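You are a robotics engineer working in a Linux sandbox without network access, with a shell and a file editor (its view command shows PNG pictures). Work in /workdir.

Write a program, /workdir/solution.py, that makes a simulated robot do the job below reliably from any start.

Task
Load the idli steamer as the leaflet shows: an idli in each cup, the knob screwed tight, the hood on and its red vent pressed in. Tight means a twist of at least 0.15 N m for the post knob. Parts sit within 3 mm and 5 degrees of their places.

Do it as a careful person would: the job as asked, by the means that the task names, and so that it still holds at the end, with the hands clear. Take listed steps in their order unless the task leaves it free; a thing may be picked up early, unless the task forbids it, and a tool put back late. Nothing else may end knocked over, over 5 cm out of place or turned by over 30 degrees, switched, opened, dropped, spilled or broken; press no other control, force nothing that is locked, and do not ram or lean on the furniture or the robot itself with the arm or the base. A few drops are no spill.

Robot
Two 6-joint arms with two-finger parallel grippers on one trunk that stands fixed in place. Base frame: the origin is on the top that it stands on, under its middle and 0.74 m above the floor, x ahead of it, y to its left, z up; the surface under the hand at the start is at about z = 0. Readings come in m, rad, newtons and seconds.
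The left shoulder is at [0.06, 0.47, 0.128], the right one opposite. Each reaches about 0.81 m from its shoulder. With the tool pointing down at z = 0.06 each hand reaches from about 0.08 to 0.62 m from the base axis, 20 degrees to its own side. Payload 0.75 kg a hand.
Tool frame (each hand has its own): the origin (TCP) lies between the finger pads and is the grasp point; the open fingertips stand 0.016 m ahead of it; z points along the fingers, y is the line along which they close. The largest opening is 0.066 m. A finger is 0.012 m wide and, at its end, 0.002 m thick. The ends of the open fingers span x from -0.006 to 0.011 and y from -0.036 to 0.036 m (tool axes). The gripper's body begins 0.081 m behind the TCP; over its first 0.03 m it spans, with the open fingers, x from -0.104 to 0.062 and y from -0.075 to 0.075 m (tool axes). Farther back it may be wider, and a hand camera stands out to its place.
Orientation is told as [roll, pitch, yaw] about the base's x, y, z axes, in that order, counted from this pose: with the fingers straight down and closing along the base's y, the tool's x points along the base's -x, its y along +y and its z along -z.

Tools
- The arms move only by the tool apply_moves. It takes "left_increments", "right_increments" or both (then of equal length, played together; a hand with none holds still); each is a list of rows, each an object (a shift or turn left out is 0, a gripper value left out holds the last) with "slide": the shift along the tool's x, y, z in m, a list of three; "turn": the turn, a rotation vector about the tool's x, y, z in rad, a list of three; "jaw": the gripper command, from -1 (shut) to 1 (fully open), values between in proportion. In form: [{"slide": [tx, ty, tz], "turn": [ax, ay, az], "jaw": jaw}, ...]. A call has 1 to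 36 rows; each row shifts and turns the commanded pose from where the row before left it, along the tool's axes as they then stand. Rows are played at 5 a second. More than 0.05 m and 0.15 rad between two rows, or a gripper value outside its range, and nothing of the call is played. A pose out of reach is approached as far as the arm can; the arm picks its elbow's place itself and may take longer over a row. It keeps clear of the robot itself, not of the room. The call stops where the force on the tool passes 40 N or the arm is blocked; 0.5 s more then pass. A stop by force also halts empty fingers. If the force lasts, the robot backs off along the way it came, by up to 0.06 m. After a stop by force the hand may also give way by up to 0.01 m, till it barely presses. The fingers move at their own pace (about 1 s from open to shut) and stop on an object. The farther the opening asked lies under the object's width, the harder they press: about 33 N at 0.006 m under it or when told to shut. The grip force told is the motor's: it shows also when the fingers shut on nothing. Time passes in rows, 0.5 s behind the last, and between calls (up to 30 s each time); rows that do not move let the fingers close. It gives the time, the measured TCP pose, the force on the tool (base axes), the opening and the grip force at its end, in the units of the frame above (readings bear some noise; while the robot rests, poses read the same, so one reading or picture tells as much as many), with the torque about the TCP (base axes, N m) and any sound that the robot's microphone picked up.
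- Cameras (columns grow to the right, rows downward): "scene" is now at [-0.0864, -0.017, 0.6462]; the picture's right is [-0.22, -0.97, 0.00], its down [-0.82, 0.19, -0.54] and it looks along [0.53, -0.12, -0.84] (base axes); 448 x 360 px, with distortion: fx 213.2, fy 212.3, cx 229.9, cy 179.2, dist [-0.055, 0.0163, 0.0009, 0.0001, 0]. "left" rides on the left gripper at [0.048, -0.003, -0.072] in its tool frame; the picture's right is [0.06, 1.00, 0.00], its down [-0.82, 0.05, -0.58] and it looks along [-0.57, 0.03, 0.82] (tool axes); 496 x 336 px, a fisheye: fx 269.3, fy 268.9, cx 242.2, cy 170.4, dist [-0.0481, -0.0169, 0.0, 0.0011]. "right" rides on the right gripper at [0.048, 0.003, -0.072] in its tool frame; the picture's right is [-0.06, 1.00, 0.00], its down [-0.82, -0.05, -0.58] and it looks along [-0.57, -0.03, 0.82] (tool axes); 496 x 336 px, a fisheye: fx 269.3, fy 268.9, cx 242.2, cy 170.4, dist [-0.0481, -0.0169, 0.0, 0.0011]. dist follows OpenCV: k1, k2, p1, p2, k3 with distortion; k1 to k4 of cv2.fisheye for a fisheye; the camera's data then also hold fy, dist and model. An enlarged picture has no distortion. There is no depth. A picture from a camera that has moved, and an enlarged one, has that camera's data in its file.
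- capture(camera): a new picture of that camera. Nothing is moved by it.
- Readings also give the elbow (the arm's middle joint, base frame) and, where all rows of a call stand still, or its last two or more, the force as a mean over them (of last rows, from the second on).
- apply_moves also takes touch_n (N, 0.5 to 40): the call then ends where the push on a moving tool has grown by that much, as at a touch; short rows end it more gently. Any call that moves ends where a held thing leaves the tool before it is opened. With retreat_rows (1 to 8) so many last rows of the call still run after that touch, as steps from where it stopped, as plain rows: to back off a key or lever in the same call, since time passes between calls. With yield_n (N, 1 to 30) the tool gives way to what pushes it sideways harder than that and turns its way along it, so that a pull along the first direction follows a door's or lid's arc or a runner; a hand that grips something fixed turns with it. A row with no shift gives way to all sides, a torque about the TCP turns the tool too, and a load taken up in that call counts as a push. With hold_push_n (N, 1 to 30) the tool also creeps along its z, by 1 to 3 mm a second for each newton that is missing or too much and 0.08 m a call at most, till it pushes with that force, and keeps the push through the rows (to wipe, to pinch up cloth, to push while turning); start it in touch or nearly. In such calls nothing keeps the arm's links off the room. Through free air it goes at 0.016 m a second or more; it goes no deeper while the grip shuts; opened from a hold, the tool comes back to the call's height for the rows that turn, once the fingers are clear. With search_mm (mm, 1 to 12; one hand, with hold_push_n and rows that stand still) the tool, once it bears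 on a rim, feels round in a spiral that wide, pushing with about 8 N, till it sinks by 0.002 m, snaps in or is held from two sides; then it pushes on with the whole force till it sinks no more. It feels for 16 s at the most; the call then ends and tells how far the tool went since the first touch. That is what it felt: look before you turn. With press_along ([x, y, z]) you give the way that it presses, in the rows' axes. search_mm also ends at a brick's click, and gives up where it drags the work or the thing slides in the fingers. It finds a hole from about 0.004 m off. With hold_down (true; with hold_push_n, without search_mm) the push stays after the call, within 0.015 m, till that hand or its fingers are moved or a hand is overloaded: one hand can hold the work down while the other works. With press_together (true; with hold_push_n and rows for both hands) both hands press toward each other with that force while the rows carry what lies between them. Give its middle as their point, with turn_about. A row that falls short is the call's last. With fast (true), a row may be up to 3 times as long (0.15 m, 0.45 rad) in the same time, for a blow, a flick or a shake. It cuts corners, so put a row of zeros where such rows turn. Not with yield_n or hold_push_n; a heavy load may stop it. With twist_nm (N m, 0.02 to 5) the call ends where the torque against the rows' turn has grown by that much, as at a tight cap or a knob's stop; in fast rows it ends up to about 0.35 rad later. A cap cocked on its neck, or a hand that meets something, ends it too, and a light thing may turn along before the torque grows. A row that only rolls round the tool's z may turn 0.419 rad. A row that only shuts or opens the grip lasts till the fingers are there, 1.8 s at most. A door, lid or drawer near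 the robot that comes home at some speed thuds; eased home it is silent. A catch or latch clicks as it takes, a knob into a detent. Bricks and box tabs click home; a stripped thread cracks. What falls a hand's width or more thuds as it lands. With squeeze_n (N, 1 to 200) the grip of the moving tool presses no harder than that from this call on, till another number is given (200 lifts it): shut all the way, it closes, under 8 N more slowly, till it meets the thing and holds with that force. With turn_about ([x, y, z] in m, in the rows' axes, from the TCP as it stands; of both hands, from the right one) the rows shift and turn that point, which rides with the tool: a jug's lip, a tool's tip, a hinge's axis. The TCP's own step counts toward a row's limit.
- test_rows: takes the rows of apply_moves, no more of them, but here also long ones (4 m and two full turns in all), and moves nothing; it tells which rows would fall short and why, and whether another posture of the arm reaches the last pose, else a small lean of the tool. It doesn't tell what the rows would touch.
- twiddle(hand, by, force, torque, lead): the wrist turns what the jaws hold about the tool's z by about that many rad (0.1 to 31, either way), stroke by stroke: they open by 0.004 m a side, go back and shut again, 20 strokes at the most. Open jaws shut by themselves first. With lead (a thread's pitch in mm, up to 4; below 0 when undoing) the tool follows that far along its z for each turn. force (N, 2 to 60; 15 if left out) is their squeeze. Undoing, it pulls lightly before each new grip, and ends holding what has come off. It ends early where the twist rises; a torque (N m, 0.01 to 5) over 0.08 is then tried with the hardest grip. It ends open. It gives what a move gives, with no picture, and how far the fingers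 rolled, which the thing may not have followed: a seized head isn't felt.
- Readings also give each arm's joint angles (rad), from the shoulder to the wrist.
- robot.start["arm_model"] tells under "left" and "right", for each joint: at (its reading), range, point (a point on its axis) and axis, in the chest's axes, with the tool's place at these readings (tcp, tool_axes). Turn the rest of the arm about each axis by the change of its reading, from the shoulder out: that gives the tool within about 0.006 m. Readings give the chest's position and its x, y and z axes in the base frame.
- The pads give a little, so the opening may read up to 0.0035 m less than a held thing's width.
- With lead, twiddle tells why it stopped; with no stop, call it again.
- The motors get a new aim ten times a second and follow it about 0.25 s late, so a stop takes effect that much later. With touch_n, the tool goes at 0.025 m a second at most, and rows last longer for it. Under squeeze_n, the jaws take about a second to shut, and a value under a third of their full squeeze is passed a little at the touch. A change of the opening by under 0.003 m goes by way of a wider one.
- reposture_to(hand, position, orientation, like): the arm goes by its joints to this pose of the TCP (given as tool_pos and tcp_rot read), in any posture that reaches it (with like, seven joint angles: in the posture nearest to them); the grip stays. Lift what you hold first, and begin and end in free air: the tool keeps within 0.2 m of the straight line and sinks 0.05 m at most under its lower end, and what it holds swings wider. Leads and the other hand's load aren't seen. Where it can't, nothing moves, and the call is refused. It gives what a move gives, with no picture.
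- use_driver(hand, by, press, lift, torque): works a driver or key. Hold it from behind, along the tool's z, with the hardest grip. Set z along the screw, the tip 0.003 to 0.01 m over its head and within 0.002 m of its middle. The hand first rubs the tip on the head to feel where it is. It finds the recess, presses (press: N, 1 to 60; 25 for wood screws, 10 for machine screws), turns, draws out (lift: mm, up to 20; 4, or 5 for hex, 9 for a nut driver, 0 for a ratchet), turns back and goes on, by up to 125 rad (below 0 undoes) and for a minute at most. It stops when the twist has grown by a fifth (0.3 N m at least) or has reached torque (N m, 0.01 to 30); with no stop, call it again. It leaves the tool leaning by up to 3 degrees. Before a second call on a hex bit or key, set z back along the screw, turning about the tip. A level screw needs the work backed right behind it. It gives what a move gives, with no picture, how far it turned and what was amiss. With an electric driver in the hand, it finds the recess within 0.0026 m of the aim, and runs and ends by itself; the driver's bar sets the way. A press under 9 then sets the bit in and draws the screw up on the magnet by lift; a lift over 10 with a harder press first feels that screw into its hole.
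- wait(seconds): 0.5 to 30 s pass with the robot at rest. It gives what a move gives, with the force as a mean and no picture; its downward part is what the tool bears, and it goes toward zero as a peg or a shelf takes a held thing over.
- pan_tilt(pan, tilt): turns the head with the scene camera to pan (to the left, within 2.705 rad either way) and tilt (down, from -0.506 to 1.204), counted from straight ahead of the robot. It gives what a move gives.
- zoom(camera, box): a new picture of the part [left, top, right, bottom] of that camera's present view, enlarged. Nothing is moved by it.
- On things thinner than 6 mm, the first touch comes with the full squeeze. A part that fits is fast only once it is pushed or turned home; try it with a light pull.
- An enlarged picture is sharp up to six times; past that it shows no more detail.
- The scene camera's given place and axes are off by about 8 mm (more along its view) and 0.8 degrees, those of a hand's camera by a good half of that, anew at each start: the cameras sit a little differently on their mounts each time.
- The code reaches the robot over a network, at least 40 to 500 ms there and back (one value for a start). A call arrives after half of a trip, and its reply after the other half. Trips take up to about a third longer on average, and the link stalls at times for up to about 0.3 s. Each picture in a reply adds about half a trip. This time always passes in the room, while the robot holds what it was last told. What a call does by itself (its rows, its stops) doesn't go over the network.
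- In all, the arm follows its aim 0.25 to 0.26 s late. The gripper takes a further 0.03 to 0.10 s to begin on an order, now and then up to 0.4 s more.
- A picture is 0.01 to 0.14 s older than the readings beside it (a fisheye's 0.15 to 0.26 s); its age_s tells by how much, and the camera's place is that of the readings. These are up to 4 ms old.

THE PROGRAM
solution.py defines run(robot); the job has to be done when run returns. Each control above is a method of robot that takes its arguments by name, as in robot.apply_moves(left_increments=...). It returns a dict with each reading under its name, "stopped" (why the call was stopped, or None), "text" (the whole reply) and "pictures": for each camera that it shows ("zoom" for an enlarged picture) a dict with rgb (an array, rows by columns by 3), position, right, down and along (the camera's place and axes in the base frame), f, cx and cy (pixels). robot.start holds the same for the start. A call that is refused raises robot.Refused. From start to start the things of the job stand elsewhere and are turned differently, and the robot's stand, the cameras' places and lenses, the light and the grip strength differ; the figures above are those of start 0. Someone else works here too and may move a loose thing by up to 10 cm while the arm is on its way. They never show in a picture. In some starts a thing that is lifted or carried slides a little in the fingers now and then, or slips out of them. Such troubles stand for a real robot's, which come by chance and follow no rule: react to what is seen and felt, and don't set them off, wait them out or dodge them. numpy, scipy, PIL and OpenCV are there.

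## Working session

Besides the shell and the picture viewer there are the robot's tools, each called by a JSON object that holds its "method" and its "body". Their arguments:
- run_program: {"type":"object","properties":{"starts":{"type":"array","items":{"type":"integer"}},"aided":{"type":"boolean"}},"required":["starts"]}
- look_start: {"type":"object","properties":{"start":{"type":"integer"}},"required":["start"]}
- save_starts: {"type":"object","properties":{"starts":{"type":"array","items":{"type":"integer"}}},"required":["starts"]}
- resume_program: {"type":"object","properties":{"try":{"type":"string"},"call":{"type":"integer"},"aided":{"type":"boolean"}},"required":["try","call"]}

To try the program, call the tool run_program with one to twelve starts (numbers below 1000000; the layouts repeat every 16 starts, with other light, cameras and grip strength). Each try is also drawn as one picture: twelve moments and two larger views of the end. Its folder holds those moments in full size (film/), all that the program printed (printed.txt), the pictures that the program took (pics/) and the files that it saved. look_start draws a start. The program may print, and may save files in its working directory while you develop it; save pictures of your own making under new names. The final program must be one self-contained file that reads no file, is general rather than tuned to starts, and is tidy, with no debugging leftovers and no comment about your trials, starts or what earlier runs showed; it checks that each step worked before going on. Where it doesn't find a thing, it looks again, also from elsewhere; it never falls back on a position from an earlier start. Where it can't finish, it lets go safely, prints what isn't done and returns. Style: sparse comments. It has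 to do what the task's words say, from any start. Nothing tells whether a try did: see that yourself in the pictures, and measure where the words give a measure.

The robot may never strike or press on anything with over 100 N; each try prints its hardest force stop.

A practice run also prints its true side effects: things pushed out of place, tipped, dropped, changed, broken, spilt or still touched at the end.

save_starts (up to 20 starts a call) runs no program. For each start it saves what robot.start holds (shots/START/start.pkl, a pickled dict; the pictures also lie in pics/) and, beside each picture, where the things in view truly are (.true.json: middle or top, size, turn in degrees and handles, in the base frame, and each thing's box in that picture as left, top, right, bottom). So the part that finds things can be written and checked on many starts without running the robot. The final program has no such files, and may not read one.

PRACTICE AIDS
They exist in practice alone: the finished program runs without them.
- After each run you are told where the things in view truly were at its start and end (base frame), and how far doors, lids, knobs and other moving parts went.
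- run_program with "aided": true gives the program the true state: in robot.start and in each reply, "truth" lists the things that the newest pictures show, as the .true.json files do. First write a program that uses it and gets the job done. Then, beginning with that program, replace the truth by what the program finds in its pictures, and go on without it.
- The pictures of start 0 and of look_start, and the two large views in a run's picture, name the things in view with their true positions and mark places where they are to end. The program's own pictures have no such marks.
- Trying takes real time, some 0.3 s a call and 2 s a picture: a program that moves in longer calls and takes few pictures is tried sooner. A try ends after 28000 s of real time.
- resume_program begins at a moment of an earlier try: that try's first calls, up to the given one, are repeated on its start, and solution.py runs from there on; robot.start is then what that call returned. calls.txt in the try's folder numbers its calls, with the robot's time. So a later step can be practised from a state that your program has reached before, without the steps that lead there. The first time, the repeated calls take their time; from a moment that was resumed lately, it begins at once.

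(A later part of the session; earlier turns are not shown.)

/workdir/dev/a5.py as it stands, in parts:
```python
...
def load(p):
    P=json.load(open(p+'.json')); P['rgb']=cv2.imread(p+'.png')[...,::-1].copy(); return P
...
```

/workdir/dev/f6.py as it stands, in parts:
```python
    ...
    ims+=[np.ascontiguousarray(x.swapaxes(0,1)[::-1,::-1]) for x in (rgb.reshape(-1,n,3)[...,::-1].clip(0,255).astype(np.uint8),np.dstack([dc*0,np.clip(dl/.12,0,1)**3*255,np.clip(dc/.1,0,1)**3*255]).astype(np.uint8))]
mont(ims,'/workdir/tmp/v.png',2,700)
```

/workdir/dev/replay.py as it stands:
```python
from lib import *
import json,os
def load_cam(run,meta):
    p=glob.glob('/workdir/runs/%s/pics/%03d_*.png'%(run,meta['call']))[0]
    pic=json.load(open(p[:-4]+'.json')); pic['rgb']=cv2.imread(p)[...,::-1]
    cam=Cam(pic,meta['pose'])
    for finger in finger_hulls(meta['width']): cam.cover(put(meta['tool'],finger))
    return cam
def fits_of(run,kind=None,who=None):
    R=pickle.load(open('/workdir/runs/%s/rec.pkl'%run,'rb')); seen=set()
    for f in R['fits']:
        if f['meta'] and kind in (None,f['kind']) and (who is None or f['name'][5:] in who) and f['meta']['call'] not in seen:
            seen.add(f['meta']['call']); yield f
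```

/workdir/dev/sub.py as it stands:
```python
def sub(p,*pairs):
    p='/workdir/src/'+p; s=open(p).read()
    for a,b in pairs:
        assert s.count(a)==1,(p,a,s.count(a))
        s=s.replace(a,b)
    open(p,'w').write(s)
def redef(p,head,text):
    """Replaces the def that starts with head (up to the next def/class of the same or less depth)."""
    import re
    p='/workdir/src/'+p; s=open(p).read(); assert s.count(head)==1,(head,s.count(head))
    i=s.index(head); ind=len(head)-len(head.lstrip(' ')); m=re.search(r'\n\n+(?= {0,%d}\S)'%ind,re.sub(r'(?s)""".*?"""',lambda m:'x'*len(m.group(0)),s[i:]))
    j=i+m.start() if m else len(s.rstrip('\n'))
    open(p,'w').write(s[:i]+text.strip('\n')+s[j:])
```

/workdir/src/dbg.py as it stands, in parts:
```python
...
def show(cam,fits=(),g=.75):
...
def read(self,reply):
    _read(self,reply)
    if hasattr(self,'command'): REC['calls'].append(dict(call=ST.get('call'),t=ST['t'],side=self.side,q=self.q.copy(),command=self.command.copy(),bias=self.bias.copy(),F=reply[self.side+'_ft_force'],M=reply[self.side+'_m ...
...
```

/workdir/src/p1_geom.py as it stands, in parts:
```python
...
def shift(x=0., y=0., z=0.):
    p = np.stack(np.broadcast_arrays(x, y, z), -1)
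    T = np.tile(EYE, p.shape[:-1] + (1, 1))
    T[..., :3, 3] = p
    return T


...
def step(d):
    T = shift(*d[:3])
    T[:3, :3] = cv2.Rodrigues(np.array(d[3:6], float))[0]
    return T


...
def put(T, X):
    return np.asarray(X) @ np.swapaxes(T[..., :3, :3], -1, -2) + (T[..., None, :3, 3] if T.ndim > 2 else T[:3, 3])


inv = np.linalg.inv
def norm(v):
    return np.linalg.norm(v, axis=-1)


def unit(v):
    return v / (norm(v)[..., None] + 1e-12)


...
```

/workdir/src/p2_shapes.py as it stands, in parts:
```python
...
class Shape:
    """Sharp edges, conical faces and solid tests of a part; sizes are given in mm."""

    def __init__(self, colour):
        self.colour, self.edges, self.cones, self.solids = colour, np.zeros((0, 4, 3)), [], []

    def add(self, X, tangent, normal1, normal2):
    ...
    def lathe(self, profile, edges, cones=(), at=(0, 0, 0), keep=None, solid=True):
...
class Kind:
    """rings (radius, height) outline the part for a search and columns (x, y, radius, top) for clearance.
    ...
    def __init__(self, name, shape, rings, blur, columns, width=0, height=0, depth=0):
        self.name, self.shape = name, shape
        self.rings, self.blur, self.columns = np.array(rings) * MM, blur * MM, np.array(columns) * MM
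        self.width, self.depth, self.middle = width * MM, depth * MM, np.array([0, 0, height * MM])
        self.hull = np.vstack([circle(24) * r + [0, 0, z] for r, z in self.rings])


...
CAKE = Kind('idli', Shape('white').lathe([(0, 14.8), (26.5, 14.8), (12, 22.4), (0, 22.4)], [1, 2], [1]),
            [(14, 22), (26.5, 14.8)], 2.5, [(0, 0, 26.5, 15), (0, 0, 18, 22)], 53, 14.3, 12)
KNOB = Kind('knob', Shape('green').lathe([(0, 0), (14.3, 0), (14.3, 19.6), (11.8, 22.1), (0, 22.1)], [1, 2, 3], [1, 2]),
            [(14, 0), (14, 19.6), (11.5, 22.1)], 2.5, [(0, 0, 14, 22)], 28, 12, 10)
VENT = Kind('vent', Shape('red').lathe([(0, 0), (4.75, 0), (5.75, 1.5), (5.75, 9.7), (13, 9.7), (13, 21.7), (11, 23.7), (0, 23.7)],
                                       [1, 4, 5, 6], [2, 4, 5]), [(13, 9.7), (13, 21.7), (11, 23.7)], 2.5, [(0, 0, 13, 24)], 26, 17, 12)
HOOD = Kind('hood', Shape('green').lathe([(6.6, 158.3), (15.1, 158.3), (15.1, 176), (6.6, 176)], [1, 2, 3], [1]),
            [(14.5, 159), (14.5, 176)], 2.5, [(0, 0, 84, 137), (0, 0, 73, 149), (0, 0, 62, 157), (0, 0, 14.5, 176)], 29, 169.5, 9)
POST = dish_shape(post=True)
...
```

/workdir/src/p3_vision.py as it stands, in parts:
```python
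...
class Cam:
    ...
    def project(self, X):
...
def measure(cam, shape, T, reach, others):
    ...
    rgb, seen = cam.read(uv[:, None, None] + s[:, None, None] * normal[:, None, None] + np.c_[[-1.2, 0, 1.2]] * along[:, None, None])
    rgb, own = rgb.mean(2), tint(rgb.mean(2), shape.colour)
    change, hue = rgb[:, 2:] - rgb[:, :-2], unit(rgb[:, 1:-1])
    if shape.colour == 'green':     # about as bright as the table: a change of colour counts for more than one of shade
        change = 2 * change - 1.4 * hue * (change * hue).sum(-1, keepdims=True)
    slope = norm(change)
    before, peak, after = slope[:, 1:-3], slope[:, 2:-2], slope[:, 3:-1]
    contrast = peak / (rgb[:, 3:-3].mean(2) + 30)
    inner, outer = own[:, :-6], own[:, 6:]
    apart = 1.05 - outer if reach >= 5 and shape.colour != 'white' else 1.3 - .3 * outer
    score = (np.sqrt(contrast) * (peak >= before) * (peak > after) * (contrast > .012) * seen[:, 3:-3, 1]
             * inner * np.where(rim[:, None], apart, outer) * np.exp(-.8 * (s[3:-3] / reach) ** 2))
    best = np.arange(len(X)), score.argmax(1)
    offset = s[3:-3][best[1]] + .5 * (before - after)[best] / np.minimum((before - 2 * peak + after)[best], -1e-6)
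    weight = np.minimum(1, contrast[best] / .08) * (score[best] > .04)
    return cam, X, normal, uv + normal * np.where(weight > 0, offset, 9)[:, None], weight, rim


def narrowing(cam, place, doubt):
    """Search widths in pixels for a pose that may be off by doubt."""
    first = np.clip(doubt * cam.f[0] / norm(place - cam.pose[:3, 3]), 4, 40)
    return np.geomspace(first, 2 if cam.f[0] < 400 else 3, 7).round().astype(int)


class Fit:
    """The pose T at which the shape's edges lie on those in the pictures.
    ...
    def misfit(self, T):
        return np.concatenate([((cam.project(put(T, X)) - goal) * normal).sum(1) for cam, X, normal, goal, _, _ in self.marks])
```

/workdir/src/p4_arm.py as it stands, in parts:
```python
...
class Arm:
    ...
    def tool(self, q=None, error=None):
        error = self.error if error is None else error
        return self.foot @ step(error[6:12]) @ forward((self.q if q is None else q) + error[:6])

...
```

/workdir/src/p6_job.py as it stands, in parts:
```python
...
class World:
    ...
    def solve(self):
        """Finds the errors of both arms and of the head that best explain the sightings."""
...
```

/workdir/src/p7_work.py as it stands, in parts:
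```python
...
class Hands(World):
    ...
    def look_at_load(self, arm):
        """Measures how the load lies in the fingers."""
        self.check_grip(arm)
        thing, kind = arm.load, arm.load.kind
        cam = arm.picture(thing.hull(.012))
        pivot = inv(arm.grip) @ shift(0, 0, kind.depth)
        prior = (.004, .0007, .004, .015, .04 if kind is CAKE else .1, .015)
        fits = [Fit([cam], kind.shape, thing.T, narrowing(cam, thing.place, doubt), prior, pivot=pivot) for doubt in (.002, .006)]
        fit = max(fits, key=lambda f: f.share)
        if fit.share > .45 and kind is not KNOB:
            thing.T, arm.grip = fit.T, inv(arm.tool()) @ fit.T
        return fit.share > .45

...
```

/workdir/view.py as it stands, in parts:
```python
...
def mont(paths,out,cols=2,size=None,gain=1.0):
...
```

```bash
cd /workdir && python3 - <<'E'
s=open('dev/replay.py').read()
s=s.replace("""    p=glob.glob('/workdir/runs/%s/pics/%03d_*.png'%(run,meta['call']))[0]
""","""    calls=[int(l.split()[0]) for l in open('/workdir/runs/%s/calls.txt'%run) if l.split()[-1] in('capture','zoom')]
    pics=[p for p in sorted(glob.glob('/workdir/runs/%s/pics/*.png'%run)) if '/000_' not in p]
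    p=pics[calls.index(meta['call'])]
""")
open('dev/replay.py','w').write(s)
E
ls runs/010_start19/pics/*.png | wc -l; grep -c -E "capture|zoom" runs/010_start19/calls.txt;  ls runs/010_start19/pics/*.png | head -8
cat > dev/g3.py <<'E'
from replay import *
KINDS={k.name:k for k in (KNOB,VENT,HOOD)}
ims=[]
for run in sys.argv[2:]:
    for f in fits_of(run,sys.argv[1]):
        kind=KINDS[f['kind']]; cam=load_cam(run,f['meta']); tool=f['meta']['tool']
        held='load' in f['name']
        out=[]
        for d in ([0,0,0],[.002,0,0],[-.002,0,.002],[0,0,-.002]):
            guess=tool@shift(*d)@inv(tool)@(f['guess'] if held else f['T'])
            if held: fit=Fit([cam],kind.shape,guess,narrowing(cam,put(guess,kind.middle),.004),(.004,.0007,.004,.015,.1,.015),pivot=inv(guess)@tool@shift(0,0,kind.depth))
            else: fit=Fit([cam],kind.shape,guess,narrowing(cam,put(guess,kind.middle),.004),(.008,.008,.003,.004,.004,.001),pivot=shift(*kind.middle))
            G=inv(tool)@fit.T
            out.append('%.2f %s %4.1f'%(fit.share,np.round((put(G,kind.middle) if held else fit.T[:3,3])*1000,1),np.degrees(np.arctan2(G[0,2],-G[2,2]))))
            if not any(d): ims.append(show(cam,[fit],blind=False))
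        print(run[4:],f['name'][5:13],' | '.join(out))
mont(ims[:12],'/workdir/tmp/v.png',4,330)
E
python3 dev/g3.py knob 010_start19 010_start21 010_start6
```

```text
66
63
runs/010_start19/pics/000_left.png
runs/010_start19/pics/000_right.png
runs/010_start19/pics/000_scene.png
runs/010_start19/pics/007_scene.png
runs/010_start19/pics/008_zoom.png
runs/010_start19/pics/009_zoom.png
runs/010_start19/pics/010_zoom.png
runs/010_start19/pics/011_zoom.png
start19 look 0.78 [ 483.6 -146.3   -2.7]  0.4 | 0.78 [ 483.6 -146.3   -2.7]  0.4 | 0.78 [ 483.6 -146.3   -2.7]  0.4 | 0.78 [ 483.6 -146.3   -2.7]  0.4
start19 look_at_ 0.92 [-0.8 -0.1 12.9]  0.7 | 0.92 [-0.8 -0.1 12.9]  0.7 | 0.92 [-0.8 -0.1 12.9]  0.7 | 0.92 [-0.8 -0.1 12.9]  0.7
start19 look_at_ 0.46 [-4.  -0.2 16.8]  4.0 | 0.54 [ 0.4  0.  11.5]  1.0 | 0.56 [-4.5 -0.2 17. ]  1.0 | 0.45 [-3.7 -0.1 16.3]  3.5
start19 look 0.44 [ 334.9 -115.2  148.7]  0.4 | 0.38 [ 334.6 -116.4  147.3]  0.2 | 0.34 [ 333.9 -118.1  145.1]  0.2 | 0.43 [ 334.9 -115.2  148.7]  0.4
start21 look 0.76 [ 227.5 -147.5   -3.9]  0.4 | 0.76 [ 227.5 -147.5   -3.9]  0.4 | 0.76 [ 227.5 -147.5   -3.9]  0.4 | 0.76 [ 227.5 -147.5   -3.9]  0.4
start21 look_at_ 0.74 [-1.9 -0.5 11.5] -0.9 | 0.77 [-1.5 -0.4 11.1]  1.1 | 0.77 [-2.7 -0.6 12.5]  0.3 | 0.74 [-1.5 -0.4 11.2]  1.1
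start21 look_at_ 0.44 [-1.8 -0.2 11.7]  1.4 | 0.46 [ 0.2 -0.   9.1] -1.1 | 0.63 [-5.2 -0.6 15.7]  2.6 | 0.49 [-1.7 -0.2 11.5]  1.3
start21 look 0.44 [ 369.4 -150.9  145.9] -0.1 | 0.50 [ 369.1 -148.1  142.4] -0.1 | 0.44 [ 369.2 -152.2  143.4] -0.1 | 0.34 [ 369.5 -150.   148.1] -0.1
start6 look 0.91 [ 79.2 -69.1  -2.9] -0.4 | 0.90 [ 79.2 -69.1  -2.9] -0.4 | 0.91 [ 79.2 -69.1  -2.9] -0.4 | 0.91 [ 79.2 -69.1  -2.9] -0.4
start6 look_at_ 0.76 [0.4 0.1 9. ] -0.3 | 0.74 [0.4 0.1 9. ] -0.3 | 0.76 [0.4 0.1 9. ] -0.8 | 0.76 [0.4 0.1 9. ] -0.3
start6 look_at_ 0.47 [-2.7 -0.1 12.6] -0.6 | 0.50 [0.7 0.2 8.7] -0.5 | 0.58 [-4.6 -0.1 14.7] -2.0 | 0.47 [-1.2  0.  10.7] -2.4
start6 look 0.28 [ 329.8 -109.8  146.6] -0.5 | 0.22 [ 331.4 -108.6  147.3] -0.5 | 0.29 [ 332.4 -111.5  145.9] -0.5 | 0.31 [ 330.5 -111.9  149.6] -0.5
```

```bash
cd /workdir && cat > dev/g4.py <<'E'
from replay import *
ims=[]
for run,k,n in [('010_start19','knob',1),('010_start19','knob',3),('010_start21','knob',3),('010_start6','knob',3),('010_start19','vent',3),('010_start19','hood',4)]:
    f=list(fits_of(run,k))[n]; cam=load_cam(run,f['meta']); im=cam.rgb[...,::-1]
    g=cv2.GaussianBlur(im,(0,0),1); e=norm(np.dstack([cv2.Sobel(g,-1,1,0),cv2.Sobel(g,-1,0,1)]))
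    ims.append(np.clip(im*1.5+np.minimum(e*4,90)[...,None],0,255).astype(np.uint8))
mont(ims,'/workdir/tmp/v.png',3,420)
E
python3 dev/g4.py
```

```text
(no output)
```

View /workdir/tmp/v.png

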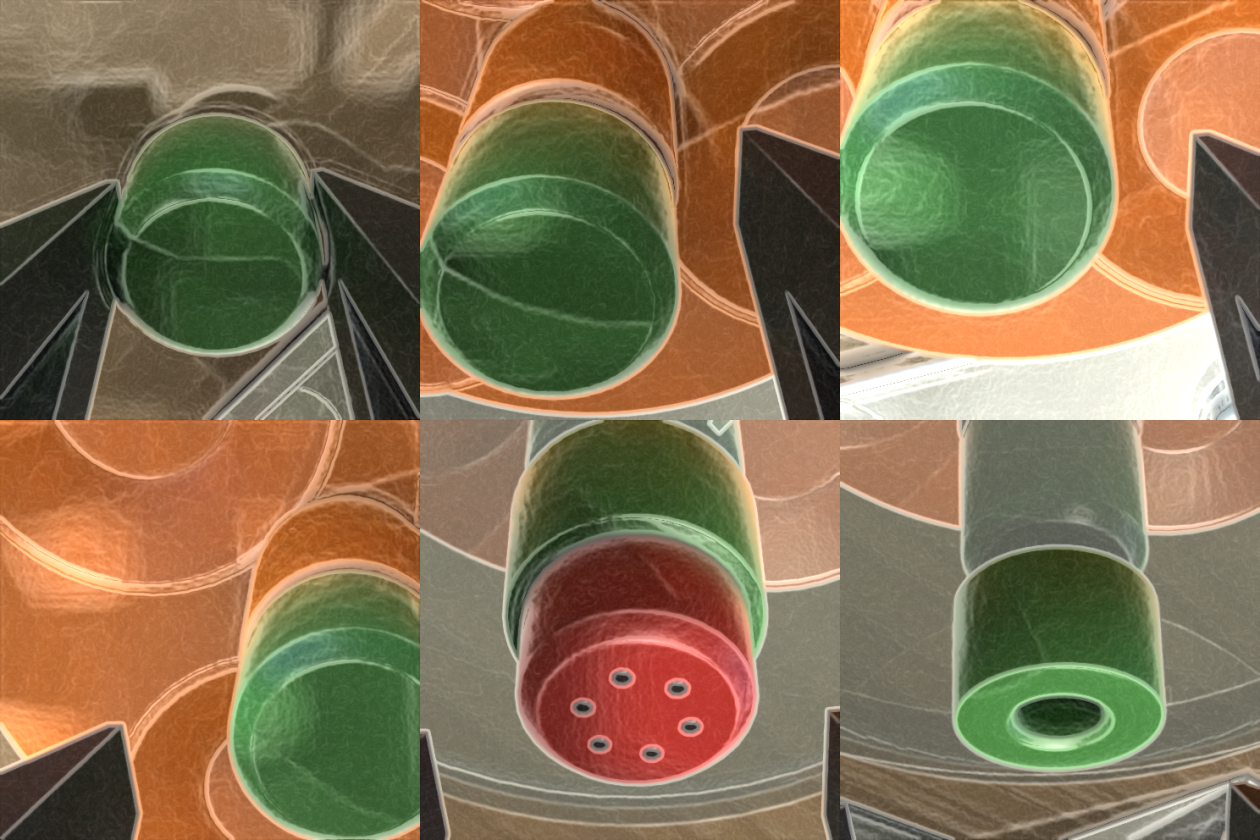

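```bash
cd /workdir && python3 - <<'E'
import sys; sys.path.insert(0,'dev')
from sub import *
sub('p3_vision.py',("""    inner, outer = own[:, :-6], own[:, 6:]
""","""    inner, outer = own[:, :-6], own[:, 6:]
    if shape.glossy:                # its flanks mirror what is round them
        inner, outer = np.maximum(inner, .4), np.where(rim[:, None], outer, np.maximum(outer, .4))
"""))
sub('p2_shapes.py',("""    def __init__(self, colour):
        self.colour, self.edges, self.cones, self.solids = colour, np.zeros((0, 4, 3)), [], []
""","""    def __init__(self, colour, glossy=False):
        self.colour, self.glossy = colour, glossy
        self.edges, self.cones, self.solids = np.zeros((0, 4, 3)), [], []
"""))
E
cat > dev/g5.py <<'E'
from replay import *
def knob(p): r,h,r2,H=p; return Shape('green',True).lathe([(0,0),(r,0),(r,h),(r2,H),(0,H)],[1,2,3],[1,2])
def vent(p): r,a,h,r2,H=p; return Shape('red',True).lathe([(0,0),(4.75,0),(5.75,1.5),(5.75,a),(r,a),(r,h),(r2,H),(0,H)],[4,5,6],[4,5])
def hood(p): r,a,H,r2,r3,h3=p; return Shape('green',True).lathe([(r3,a),(r,a),(r,H),(r2,H),(r3,h3)],[1,2,3,4],[1])
name=sys.argv[1]; make=dict(knob=knob,vent=vent,hood=hood)[name]; kind=dict(knob=KNOB,vent=VENT,hood=HOOD)[name]
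p=np.array(dict(knob=[14.1,19.6,11.7,22.1],vent=[13,9.7,21.7,11,23.7],hood=[15.1,158.3,176,7.2,6,174.8])[name],float)
fixed=dict(knob=3,vent=4,hood=2)[name]
D=[]
for run in ['010_start19','010_start21','010_start6']:
    for i,f in enumerate(fits_of(run,name)):
        if name=='knob' and i>1: continue
        D.append([f,load_cam(run,f['meta']),f['T'],0 if i==0 else None])
for it in range(4):
    A=[];b=[];sh=make(p)
    Hs=np.zeros((len(p),len(p))); g=np.zeros(len(p)); out=[]
    for d in D:
        f,cam,T,z=d; held='load' in f['name']
        fit=Fit([cam],sh,T,[6,4,3,3],(.008,.008,.008,*[.03 if held else .004]*2,.001),pivot=shift(*kind.middle)); d[2]=T=fit.T
        _,X,n,goal,w,rim=fit.marks[0]; r=fit.misfit(T); w=w/(1+(r/1.)**2)**2
        E=sh.edges[:,0]; idx=np.argmin(norm(X[:,None]-E),1); on=norm(X-E[idx])<1e-7
        Jp=[]
        for e in np.eye(len(p)):
            E2=make(p+e*1e-3).edges[:,0]; dX=(E2-E)[idx]*on[:,None]
            if e[0]: dX[~on]=unit(X[~on]*[1,1,0])*1e-6
            Jp.append(((cam.project(put(T,X+dX))-cam.project(put(T,X)))*n).sum(1)/1e-3)
        Jt=[(fit.misfit(T@shift(*kind.middle)@step(e*1e-5)@shift(*-kind.middle))-r)/1e-2 for e in np.eye(6)[:5]]
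        J=np.array(Jp+Jt).T; H=J.T@(J*w[:,None]); G=J.T@(w*r); m=len(p)
        H[m+3:,m+3:]+=np.eye(2)/(30 if held else 4)**2
        if z is not None: H[m+2,m+2]+=4; G[m+2]+=4*(T[2,3]*1000-z)
        Hi=inv(H[m:,m:]); Hs+=H[:m,:m]-H[:m,m:]@Hi@H[m:,:m]; g+=G[:m]-H[:m,m:]@Hi@G[m:]
        out.append('%.2f z%.1f'%(fit.share,T[2,3]*1000))
    Hs[fixed,fixed]+=1e6; p-=np.linalg.solve(Hs+np.eye(len(p))*.5,g); print(p,' '.join(out))
E
for k in knob vent hood; do python3 dev/g5.py $k; done
```

```text
[13.97 19.57 11.55 22.1 ] 0.99 z-1.1 0.97 z20.3 0.99 z-1.8 0.97 z21.3 0.99 z-1.2 1.00 z19.7
[13.97 19.54 11.53 22.1 ] 0.99 z0.1 0.97 z20.9 0.99 z-0.6 1.00 z22.0 0.99 z0.0 0.97 z20.5
[13.98 19.49 11.51 22.1 ] 0.99 z0.2 1.00 z21.0 1.00 z-0.5 1.00 z22.0 0.99 z0.1 0.91 z20.6
[13.98 19.43 11.5  22.1 ] 0.99 z0.2 0.94 z20.9 1.00 z-0.5 1.00 z22.2 0.99 z0.1 0.91 z20.7
[12.92  9.73 21.69 10.94 23.7 ] 0.96 z-0.8 0.97 z22.0 0.95 z228.5 0.96 z188.5 1.00 z-0.6 0.90 z23.1 0.95 z230.7 0.88 z189.0
[12.92  9.68 21.68 10.95 23.7 ] 0.95 z-0.2 0.97 z22.3 0.95 z228.8 0.94 z189.0 1.00 z0.2 0.92 z23.4 0.97 z231.0 0.88 z189.5
[12.92  9.66 21.67 10.96 23.7 ] 0.96 z-0.3 0.97 z22.2 0.95 z228.7 0.93 z189.0 1.00 z0.2 0.92 z23.4 0.97 z231.0 0.86 z189.6
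[12.92  9.64 21.66 10.96 23.7 ] 0.96 z-0.3 0.97 z22.2 0.95 z228.7 0.93 z189.0 1.00 z0.3 0.95 z23.3 0.97 z230.9 0.88 z189.6
[ 14.93 158.36 176.     7.21   5.94 174.78] 0.95 z-0.8 0.95 z19.6 0.97 z185.8 0.97 z50.9 0.93 z21.4 0.86 z21.0 0.97 z-0.6 0.97 z22.2 0.97 z184.0 0.97 z49.8 0.91 z22.0 0.84 z20.2
[ 14.92 158.3  176.     7.28   5.94 174.74] 0.95 z-0.1 0.95 z19.7 0.97 z185.9 0.95 z51.0 0.93 z22.1 0.87 z22.1 0.97 z0.1 0.95 z22.4 0.98 z184.2 0.97 z50.0 0.91 z22.7 0.83 z21.6
[ 14.93 158.28 176.     7.33   5.93 174.69] 0.96 z-0.1 0.97 z19.7 0.97 z185.9 0.97 z51.0 0.93 z22.1 0.85 z22.1 0.98 z0.1 0.97 z22.4 0.98 z184.2 0.95 z50.0 0.91 z22.7 0.81 z21.6
[ 14.93 158.26 176.     7.35   5.92 174.62] 0.96 z-0.1 0.97 z19.7 0.97 z185.9 0.97 z51.0 0.95 z22.1 0.84 z22.1 0.98 z0.1 0.95 z22.4 0.97 z184.2 0.95 z50.0 0.91 z22.7 0.84 z21.6
```

```bash
cd /workdir && python3 - <<'E'
import sys; sys.path.insert(0,'dev')
from sub import *
sub('p2_shapes.py',
("Shape('green').lathe([(0, 0), (14.3, 0), (14.3, 19.6), (11.8, 22.1), (0, 22.1)], [1, 2, 3], [1, 2]),\n            [(14, 0), (14, 19.6), (11.5, 22.1)]",
 "Shape('green', glossy=True).lathe([(0, 0), (14, 0), (14, 19.5), (11.5, 22), (0, 22)], [1, 2, 3], [1, 2]),\n            [(14, 0), (14, 19.5), (11.5, 22)]"),
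("""VENT = Kind('vent', Shape('red').lathe([(0, 0), (4.75, 0), (5.75, 1.5), (5.75, 9.7), (13, 9.7), (13, 21.7), (11, 23.7), (0, 23.7)],
                                       [1, 4, 5, 6], [2, 4, 5]), [(13, 9.7), (13, 21.7), (11, 23.7)], 2.5, [(0, 0, 13, 24)], 26, 17, 12)""",
"""VENT = Kind('vent', Shape('red', glossy=True).lathe([(0, 0), (4.75, 0), (5.75, 1.5), (5.75, 9.7), (12.95, 9.7), (12.95, 21.7),
                                                     (10.95, 23.7), (0, 23.7)], [1, 4, 5, 6], [2, 4, 5]),
            [(13, 9.7), (13, 21.7), (11, 23.7)], 2.5, [(0, 0, 13, 24)], 26, 17, 12)"""),
("""HOOD = Kind('hood', Shape('green').lathe([(6.6, 158.3), (15.1, 158.3), (15.1, 176), (6.6, 176)], [1, 2, 3], [1]),
            [(14.5, 159), (14.5, 176)], 2.5, [(0, 0, 84, 137), (0, 0, 73, 149), (0, 0, 62, 157), (0, 0, 14.5, 176)], 29, 169.5, 9)""",
"""HOOD = Kind('hood', Shape('green', glossy=True).lathe([(6, 158.3), (14.95, 158.3), (14.95, 176), (7.3, 176), (6, 174.7)], [1, 2, 3, 4], [1]),
            [(15, 159), (15, 176)], 2.5, [(0, 0, 84, 137), (0, 0, 73, 149), (0, 0, 62, 157), (0, 0, 15, 176)], 30, 169.5, 9)"""))
sub('p7_work.py',("""        prior = (.004, .0007, .004, .015, .04 if kind is CAKE else .1, .015)
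""","""        prior = (.001 if kind is KNOB else .004, .0007, .004, .015, .04 if kind in (CAKE, KNOB) else .1, .015)
"""),("if fit.share > .45 and kind is not KNOB:","if fit.share > .45:"))
E
sed -i 's/(.004,.0007,.004,.015,.1,.015)/(.001 if kind is KNOB else .004,.0007,.004,.015,.04 if kind is KNOB else .1,.015)/' dev/g3.py
python3 dev/g3.py knob 010_start19 010_start21 010_start6 | cut -c1-150;  python3 dev/g3.py vent 010_start19 010_start6| cut -c1-150;  python3 dev/g3.py hood 010_start19 | cut -c1-150
```

```text
start19 look 0.97 [ 483.1 -145.4    0.1]  0.5 | 0.97 [ 483.1 -145.4    0.1]  0.5 | 0.99 [ 483.1 -145.4    0.1]  0.5 | 0.97 [ 483.1 -145.4    0.1]  0.5
start19 look_at_ 0.94 [-0.   0.1 11.4]  0.1 | 0.97 [ 0.2  0.  11.3]  1.1 | 0.94 [-0.3  0.1 11.7] -1.7 | 0.94 [-0.   0.1 11.4]  0.1
start19 look_at_ 0.97 [ 0.   0.1 11.3]  0.1 | 1.00 [ 0.2  0.1 11.1]  1.1 | 0.95 [-0.4  0.  11.6] -2.2 | 0.97 [ 0.   0.1 11.3]  0.1
start19 look 0.55 [ 337.1 -116.2  147.7]  0.2 | 0.53 [ 335.4 -114.6  149.6]  0.3 | 0.65 [ 335.9 -117.6  145.4]  0.2 | 0.69 [ 338.  -116.   148.8]  0.2
start21 look 0.97 [ 228.4 -148.7   -0.6]  0.3 | 0.97 [ 228.4 -148.7   -0.6]  0.3 | 0.99 [ 228.4 -148.6   -0.6]  0.3 | 1.00 [ 228.4 -148.7   -0.6]  0.3
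start21 look_at_ 1.00 [1.4 0.1 7.2] -0.9 | 1.00 [1.6 0.1 7. ] -0.0 | 0.74 [-1.  -0.3  9.9] -1.6 | 1.00 [1.4 0.1 7.1] -0.9
start21 look_at_ 1.00 [1.4 0.1 7.3] -0.9 | 1.00 [1.6 0.1 7.2]  0.2 | 1.00 [1.1 0.1 7.5] -2.7 | 1.00 [1.4 0.1 7.3] -0.8
start21 look 0.51 [ 371.4 -153.9  146. ] -0.1 | 0.55 [ 373.5 -153.7  147. ] -0.1 | 0.49 [ 371.5 -154.1  145.8] -0.1 | 0.41 [ 372.7 -151.   150.2] -0.2
start6 look 0.97 [ 78.2 -69.   -0.1] -0.3 | 0.97 [ 78.2 -69.   -0.1] -0.3 | 0.97 [ 78.2 -69.   -0.1] -0.3 | 0.99 [ 78.2 -69.   -0.1] -0.3
start6 look_at_ 1.00 [1.3 0.2 7.5] -1.1 | 1.00 [1.4 0.2 7.4] -0.0 | 0.97 [1.  0.3 7.5] -3.0 | 1.00 [1.3 0.3 7.4] -1.0
start6 look_at_ 1.00 [1.3 0.3 7.3] -1.1 | 1.00 [1.5 0.3 7.2] -0.0 | 1.00 [1.  0.3 7.6] -2.9 | 1.00 [1.3 0.3 7.3] -1.1
start6 look 0.59 [ 329.7 -110.7  146.4] -0.5 | 0.63 [ 330.1 -107.4  146. ] -0.5 | 0.62 [ 330.7 -111.7  145.4] -0.5 | 0.58 [ 330.1 -110.2  150.4] -0.5
start19 look 0.96 [ 89.5 -25.7  -0.4] -19.8 | 0.96 [ 89.5 -25.7  -0.4] -19.8 | 0.96 [ 89.5 -25.7  -0.4] -19.8 | 0.96 [ 89.5 -25.7  -0.4] -19.8
start19 look_at_ 0.98 [ 0.8  0.1 10.9] -22.3 | 0.98 [ 0.8  0.1 10.9] -22.3 | 0.94 [ 0.8  0.  11. ] -21.7 | 0.98 [ 0.8  0.1 10.9] -22.3
start19 look_at_ 0.94 [ 0.9  0.2 10.8] -22.2 | 0.94 [ 0.9  0.2 10.8] -22.2 | 0.98 [ 0.9  0.1 10.8] -22.1 | 0.94 [ 0.9  0.2 10.8] -22.2
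start19 look 0.91 [ 335.9 -112.9  188.8] -21.5 | 0.91 [ 335.9 -112.9  188.8] -21.4 | 0.91 [ 335.9 -112.9  188.8] -21.4 | 0.91 [ 335.9 -112.9  188.8] -
start6 look 1.00 [157.3 -75.3  -0.2] -10.3 | 1.00 [157.3 -75.2  -0.2] -10.3 | 1.00 [157.3 -75.2  -0.2] -10.3 | 1.00 [157.3 -75.3  -0.1] -10.3
start6 look_at_ 0.92 [ 1.4  0.3 10.9] -10.7 | 0.90 [ 1.4  0.3 10.9] -10.7 | 0.92 [ 1.4  0.3 10.9] -10.6 | 0.90 [ 1.4  0.3 10.9] -10.7
start6 look_at_ 0.97 [ 1.3  0.3 11. ] -10.6 | 0.97 [ 1.3  0.3 11. ] -10.6 | 0.97 [ 1.3  0.3 11.1] -9.7 | 0.97 [ 1.3  0.3 11. ] -10.6
start6 look 0.85 [ 343.  -114.3  189.3] -10.8 | 0.85 [ 343.  -114.3  189.3] -10.8 | 0.85 [ 343.  -114.3  189.3] -10.8 | 0.88 [ 343.  -114.3  189.4] -1
start19 look 0.97 [457.9  52.6  -0.2] -39.2 | 0.97 [457.9  52.6  -0.2] -39.2 | 0.97 [457.9  52.6  -0.2] -39.2 | 0.97 [457.9  52.6  -0.2] -39.2
start19 look_at_ 0.95 [0.8 0.2 7.5] -40.2 | 0.95 [0.8 0.2 7.5] -40.2 | 0.95 [0.8 0.2 7.5] -40.2 | 0.95 [0.8 0.2 7.5] -40.2
start19 look_at_ 0.95 [0.8 0.2 7.6] -40.2 | 0.95 [0.8 0.2 7.6] -40.2 | 0.97 [0.8 0.2 7.6] -40.2 | 0.95 [0.8 0.2 7.6] -40.2
start19 look_at_ 0.97 [0.8 0.1 7.6] -40.1 | 0.97 [0.8 0.2 7.6] -40.1 | 0.97 [0.8 0.1 7.6] -40.1 | 0.97 [0.8 0.2 7.6] -40.1
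start19 resight 0.94 [ 335.7 -113.6   22. ] -40.3 | 0.94 [ 335.7 -113.6   22. ] -40.3 | 0.94 [ 335.7 -113.6   22. ] -40.3 | 0.94 [ 335.7 -113.6   22. 
start19 resight 0.78 [ 334.7 -113.9   21.9] -22.5 | 0.78 [ 334.7 -113.8   21.9] -22.5 | 0.78 [ 334.7 -113.8   21.9] -22.5 | 0.78 [ 334.7 -113.9   21.9
```

```bash
cd /workdir && dev/lg 010 28 calibrate 75 150; python3 - <<'E'
import pickle
R=pickle.load(open('/workdir/runs/010_start28/rec.pkl','rb'))
last={}
for c,tr in R['truth']:
    now=sorted((t['name'],tuple(t['centre'])) for t in tr if t['name'] in('idli mould','steamer dish'))
    if len(now)==4 and now!=last: print(c,[x[1] for x in now]); last=now
    if c>75: break
E
```

```text
   0.0  > calibrate
   0.0   > survey
   3.2    go left at [300. 420. 300.] yaw -0 tilt -0 off [-0.5  0.2  0.4]
   9.7   go left at [389.4 240.1 135.5] yaw -35 tilt 20 off [ 0.5  2.8 -3. ]
  12.9   go left at [253.  220.9 145.2] yaw -6 tilt -0 off [ 1.  -0.2 -2.3]
  18.4   go left at [254.7 294.4 119.3] yaw -86 tilt 35 off [ 1.8 -0.9  1.4]
  24.0   go left at [161.  102.8 119.3] yaw -39 tilt 35 off [ 2.5  5.3 -5.4]
  28.8   go left at [225.   72.9 144.1] yaw -109 tilt 5 off [-0.5 -3.4  1.6]
  34.7   go left at [300. 420. 300.] yaw -0 tilt -0 off [-3.7 -4.8  3.9]
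  39.3   go right at [ 310.5 -131.1  145.2] yaw 54 tilt -0 off [ 1.1 -1.7 -2.5]
  45.4   go right at [ 288.6 -121.6  142.1] yaw -7 tilt 10 off [ 0.4  0.4 -1.1]
  51.3   go right at [ 244.4 -163.2  112.5] yaw 28 tilt 40 off [ 0.2 -1.5  1.1]
  56.8   go right at [ 319.3 -191.   125.5] yaw 94 tilt 30 off [ 2.1 -2.4 -1.6]
  61.6   go right at [229.1  27.6 142.1] yaw 108 tilt 10 off [ 1.3 -0.7 -3.9]
  65.0   go right at [239.1 146.7 119.3] yaw 74 tilt 35 off [ 0.7 -0.8 -1.3]
  68.5   go right at [165.4   3.9 119.3] yaw 43 tilt 35 off [-0.4  0.5 -4.2]
  75.0   go right at [ 293.8 -117.1  143. ] yaw 163 tilt -15 off [-0.6  1.3  2.2]
  83.5   go right at [ 300. -470.  300.] yaw -0 tilt -0 off [-3.2  2.2  4.3]
  83.5   > survey
  83.5   !! TROUBLE something was moved while the cameras were checked
  83.5  > recover
  87.5   > survey
  87.5  > calibrate
  87.5   > survey
  94.6   go left at [384.6 250.1 135.5] yaw -34 tilt 20 off [ 1.8  2.9 -0.8]
  97.6   go left at [252.4 221.9 145.2] yaw -6 tilt -0 off [-0.  -1.2 -2. ]
 102.8   go left at [254.7 294.6 119.3] yaw -86 tilt 35 off [2.7 0.5 2.9]
 108.2   go left at [104.9 144.  119.3] yaw -46 tilt 35 off [ 2.7  4.5 -5.9]
 113.3   go left at [165.8 106.4 144.1] yaw -115 tilt 5 off [-1.9 -2.8  0.6]
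 119.3   go left at [300. 420. 300.] yaw -0 tilt -0 off [-2.2 -3.1  4.4]
 124.1   go right at [ 310.8 -132.2  145.2] yaw 53 tilt -0 off [ 0.1 -0.6  0. ]
 130.2   go right at [ 289.2 -122.5  142.1] yaw -7 tilt 10 off [ 0.2  0.3 -0.6]
 136.2   go right at [ 244.  -164.6  112.5] yaw 28 tilt 40 off [-0.4 -1.1 -1. ]
 141.5   go right at [ 319.1 -192.1  125.5] yaw 93 tilt 30 off [ 1.6 -1.2 -0.1]
 146.4   go right at [170.5  62.5 142.1] yaw 115 tilt 10 off [ 2.2 -2.2 -5.8]
 149.9   go right at [239.1 146.1 119.3] yaw 74 tilt 35 off [-0.4  0.2 -0.6]
 155.2   go right at [ 10.8 -87.7 245.1] yaw 50 tilt 35 off [-1.3 -1.3 -1.5]
 161.3   go right at [ 293.8 -118.3  143. ] yaw 163 tilt -15 off [1.5 2.7 0.9]
 169.7   go right at [ 300. -470.  300.] yaw -0 tilt -0 off [-0.4  1.9  5.3]
 169.7   > survey
 169.7  > make_room
 169.7  > stack_mould
 177.6    go right at [ 266.5 -152.6  130.9] yaw 28 tilt 25 off [ 0.3 -1.1 -2.3]
 177.6    f001_resight green share 0.98 n 270 at [ 317.4 -124.2    0.8] moved [0.4 1.3 0.8] lean 0.0 turned 0.0
 177.6   > take right mould[159.  89.   0.]  
 181.5    go right at [162.3  36.5 105.5] yaw 94 tilt 35 off [ 3.  -2.2 -1.5]
 181.5    f002_look orange share 0.98 n 190 at [158.3  87.7   0.6] moved [1.2 0.6 0.6] lean 0.2 turned 0.0
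 190.0    look_at_load True middle in tool [0.4 0.1 5.8] rot [-35.1  -0.1] F [ 0.8 -0.2 -3.4] w 27.4
 195.7    go right at [ 317.8 -127.2  208.4] yaw 97 tilt 35 off [-2.4  3.3 10.6]
 195.7    look_at_load True middle in tool [0.4 0.1 5.9] rot [-34.9  -0.2] F [0.9 0.8 0.7] w 27.1
 199.6    aim off [-0.3  0.1 -0.8] [-0.2 -0.   0. ] F [-0.5 -0.3 -1.9] w 27.1
 201.7    lower to 145.4 off [1.3 0.7 0.3] [0.1 0.  0.2] F [0.2 0.9 0.9] w 27.1
 206.3   lower to 18.6 off [2.4 1.  2.2] [ 0.2 -0.1 -0.1] F [-0.2 -3.4 10.5] w 27.1
 210.5   f007_resight orange share 0.98 n 166 at [ 319.2 -123.3   21. ] moved [1.8 0.9 0.4] lean 0.2 turned 0.1
 210.5  > stack_mould
 215.2    go right at [ 268.7 -150.4  132.1] yaw 28 tilt 25 off [-1.  -0.6  0.4]
 215.2    f008_resight green share 0.98 n 195 at [ 319.5 -123.4    0.8] moved [ 0.3 -0.1 -0.3] lean 0.2 turned -0.0
 215.2   > take right mould[260. 218.   0.]  
 219.1    go right at [232.7 159.7  95.3] yaw 65 tilt 45 off [-0.6 -0.5 -5. ]
 219.1    f009_look orange share 1.00 n 170 at [259.4 218.5   0.7] moved [-1.8 -0.5  0.7] lean 0.2 turned 0.3
 229.1    look_at_load True middle in tool [1.5 0.  6. ] rot [-45.4  -0.3] F [-0.3  0.7 -3.7] w 27.7
 234.2    go right at [ 316.9 -124.9  208.7] yaw 30 tilt 45 off [-2.8 -0.7  8.8]
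 234.2    look_at_load True middle in tool [ 1.5 -0.1  6.1] rot [-45.5  -0.3] F [1.4 3.3 0.2] w 27.7
 237.1    aim off [-0.  -0.5 -0. ] [ 0.4 -0.1 -0.1] F [ 0.  -1.6 -1.1] w 27.7
 239.1    lower to 145.4 off [ 0.2 -0.4  1.1] [ 0.  -0.2  0.2] F [0.2 0.3 2.3] w 27.7
 242.7   lower to 60.6 off [-0.3  1.5  1.9] [0.2 0.  0.4] F [-2.3  0.5  4.9] w 27.7
 246.5   f014_resight orange share 1.00 n 164 at [ 319.1 -122.9   62.5] moved [-0.5  0.5 -0.1] lean 0.1 turned 0.7
 246.5  > stack_mould
 246.5   > relay mould[425. 222.   0.] 
 251.0    go right at [ 300. -470.  300.] yaw -0 tilt -0 off [1.4 3.7 0.8]
 251.0    > take left mould[425. 222.   0.]  
 255.2     go left at [353.3 189.4  76.5] yaw 25 tilt 60 off [ 2.4  3.9 -2.1]
 255.2     f015_look orange share 0.96 n 187 at [425.7 222.3  -0.1] moved [13.   9.4 -0.1] lean 0.2 turned 0.1
 264.4     look_at_load True middle in tool [-0.4  0.2  5.1] rot [-59.8   0.6] F [ 0.6  0.7 -3.7] w 26.8
 264.4    > set_down left [ -48. -241.    0.]
1 [(0.209, 0.056, 0.021), (0.25, 0.217, 0.021), (0.415, 0.227, 0.021), (0.311, -0.123, 0.079)]
34 [(0.148, 0.091, 0.021), (0.25, 0.217, 0.021), (0.415, 0.227, 0.021), (0.311, -0.123, 0.079)]
```

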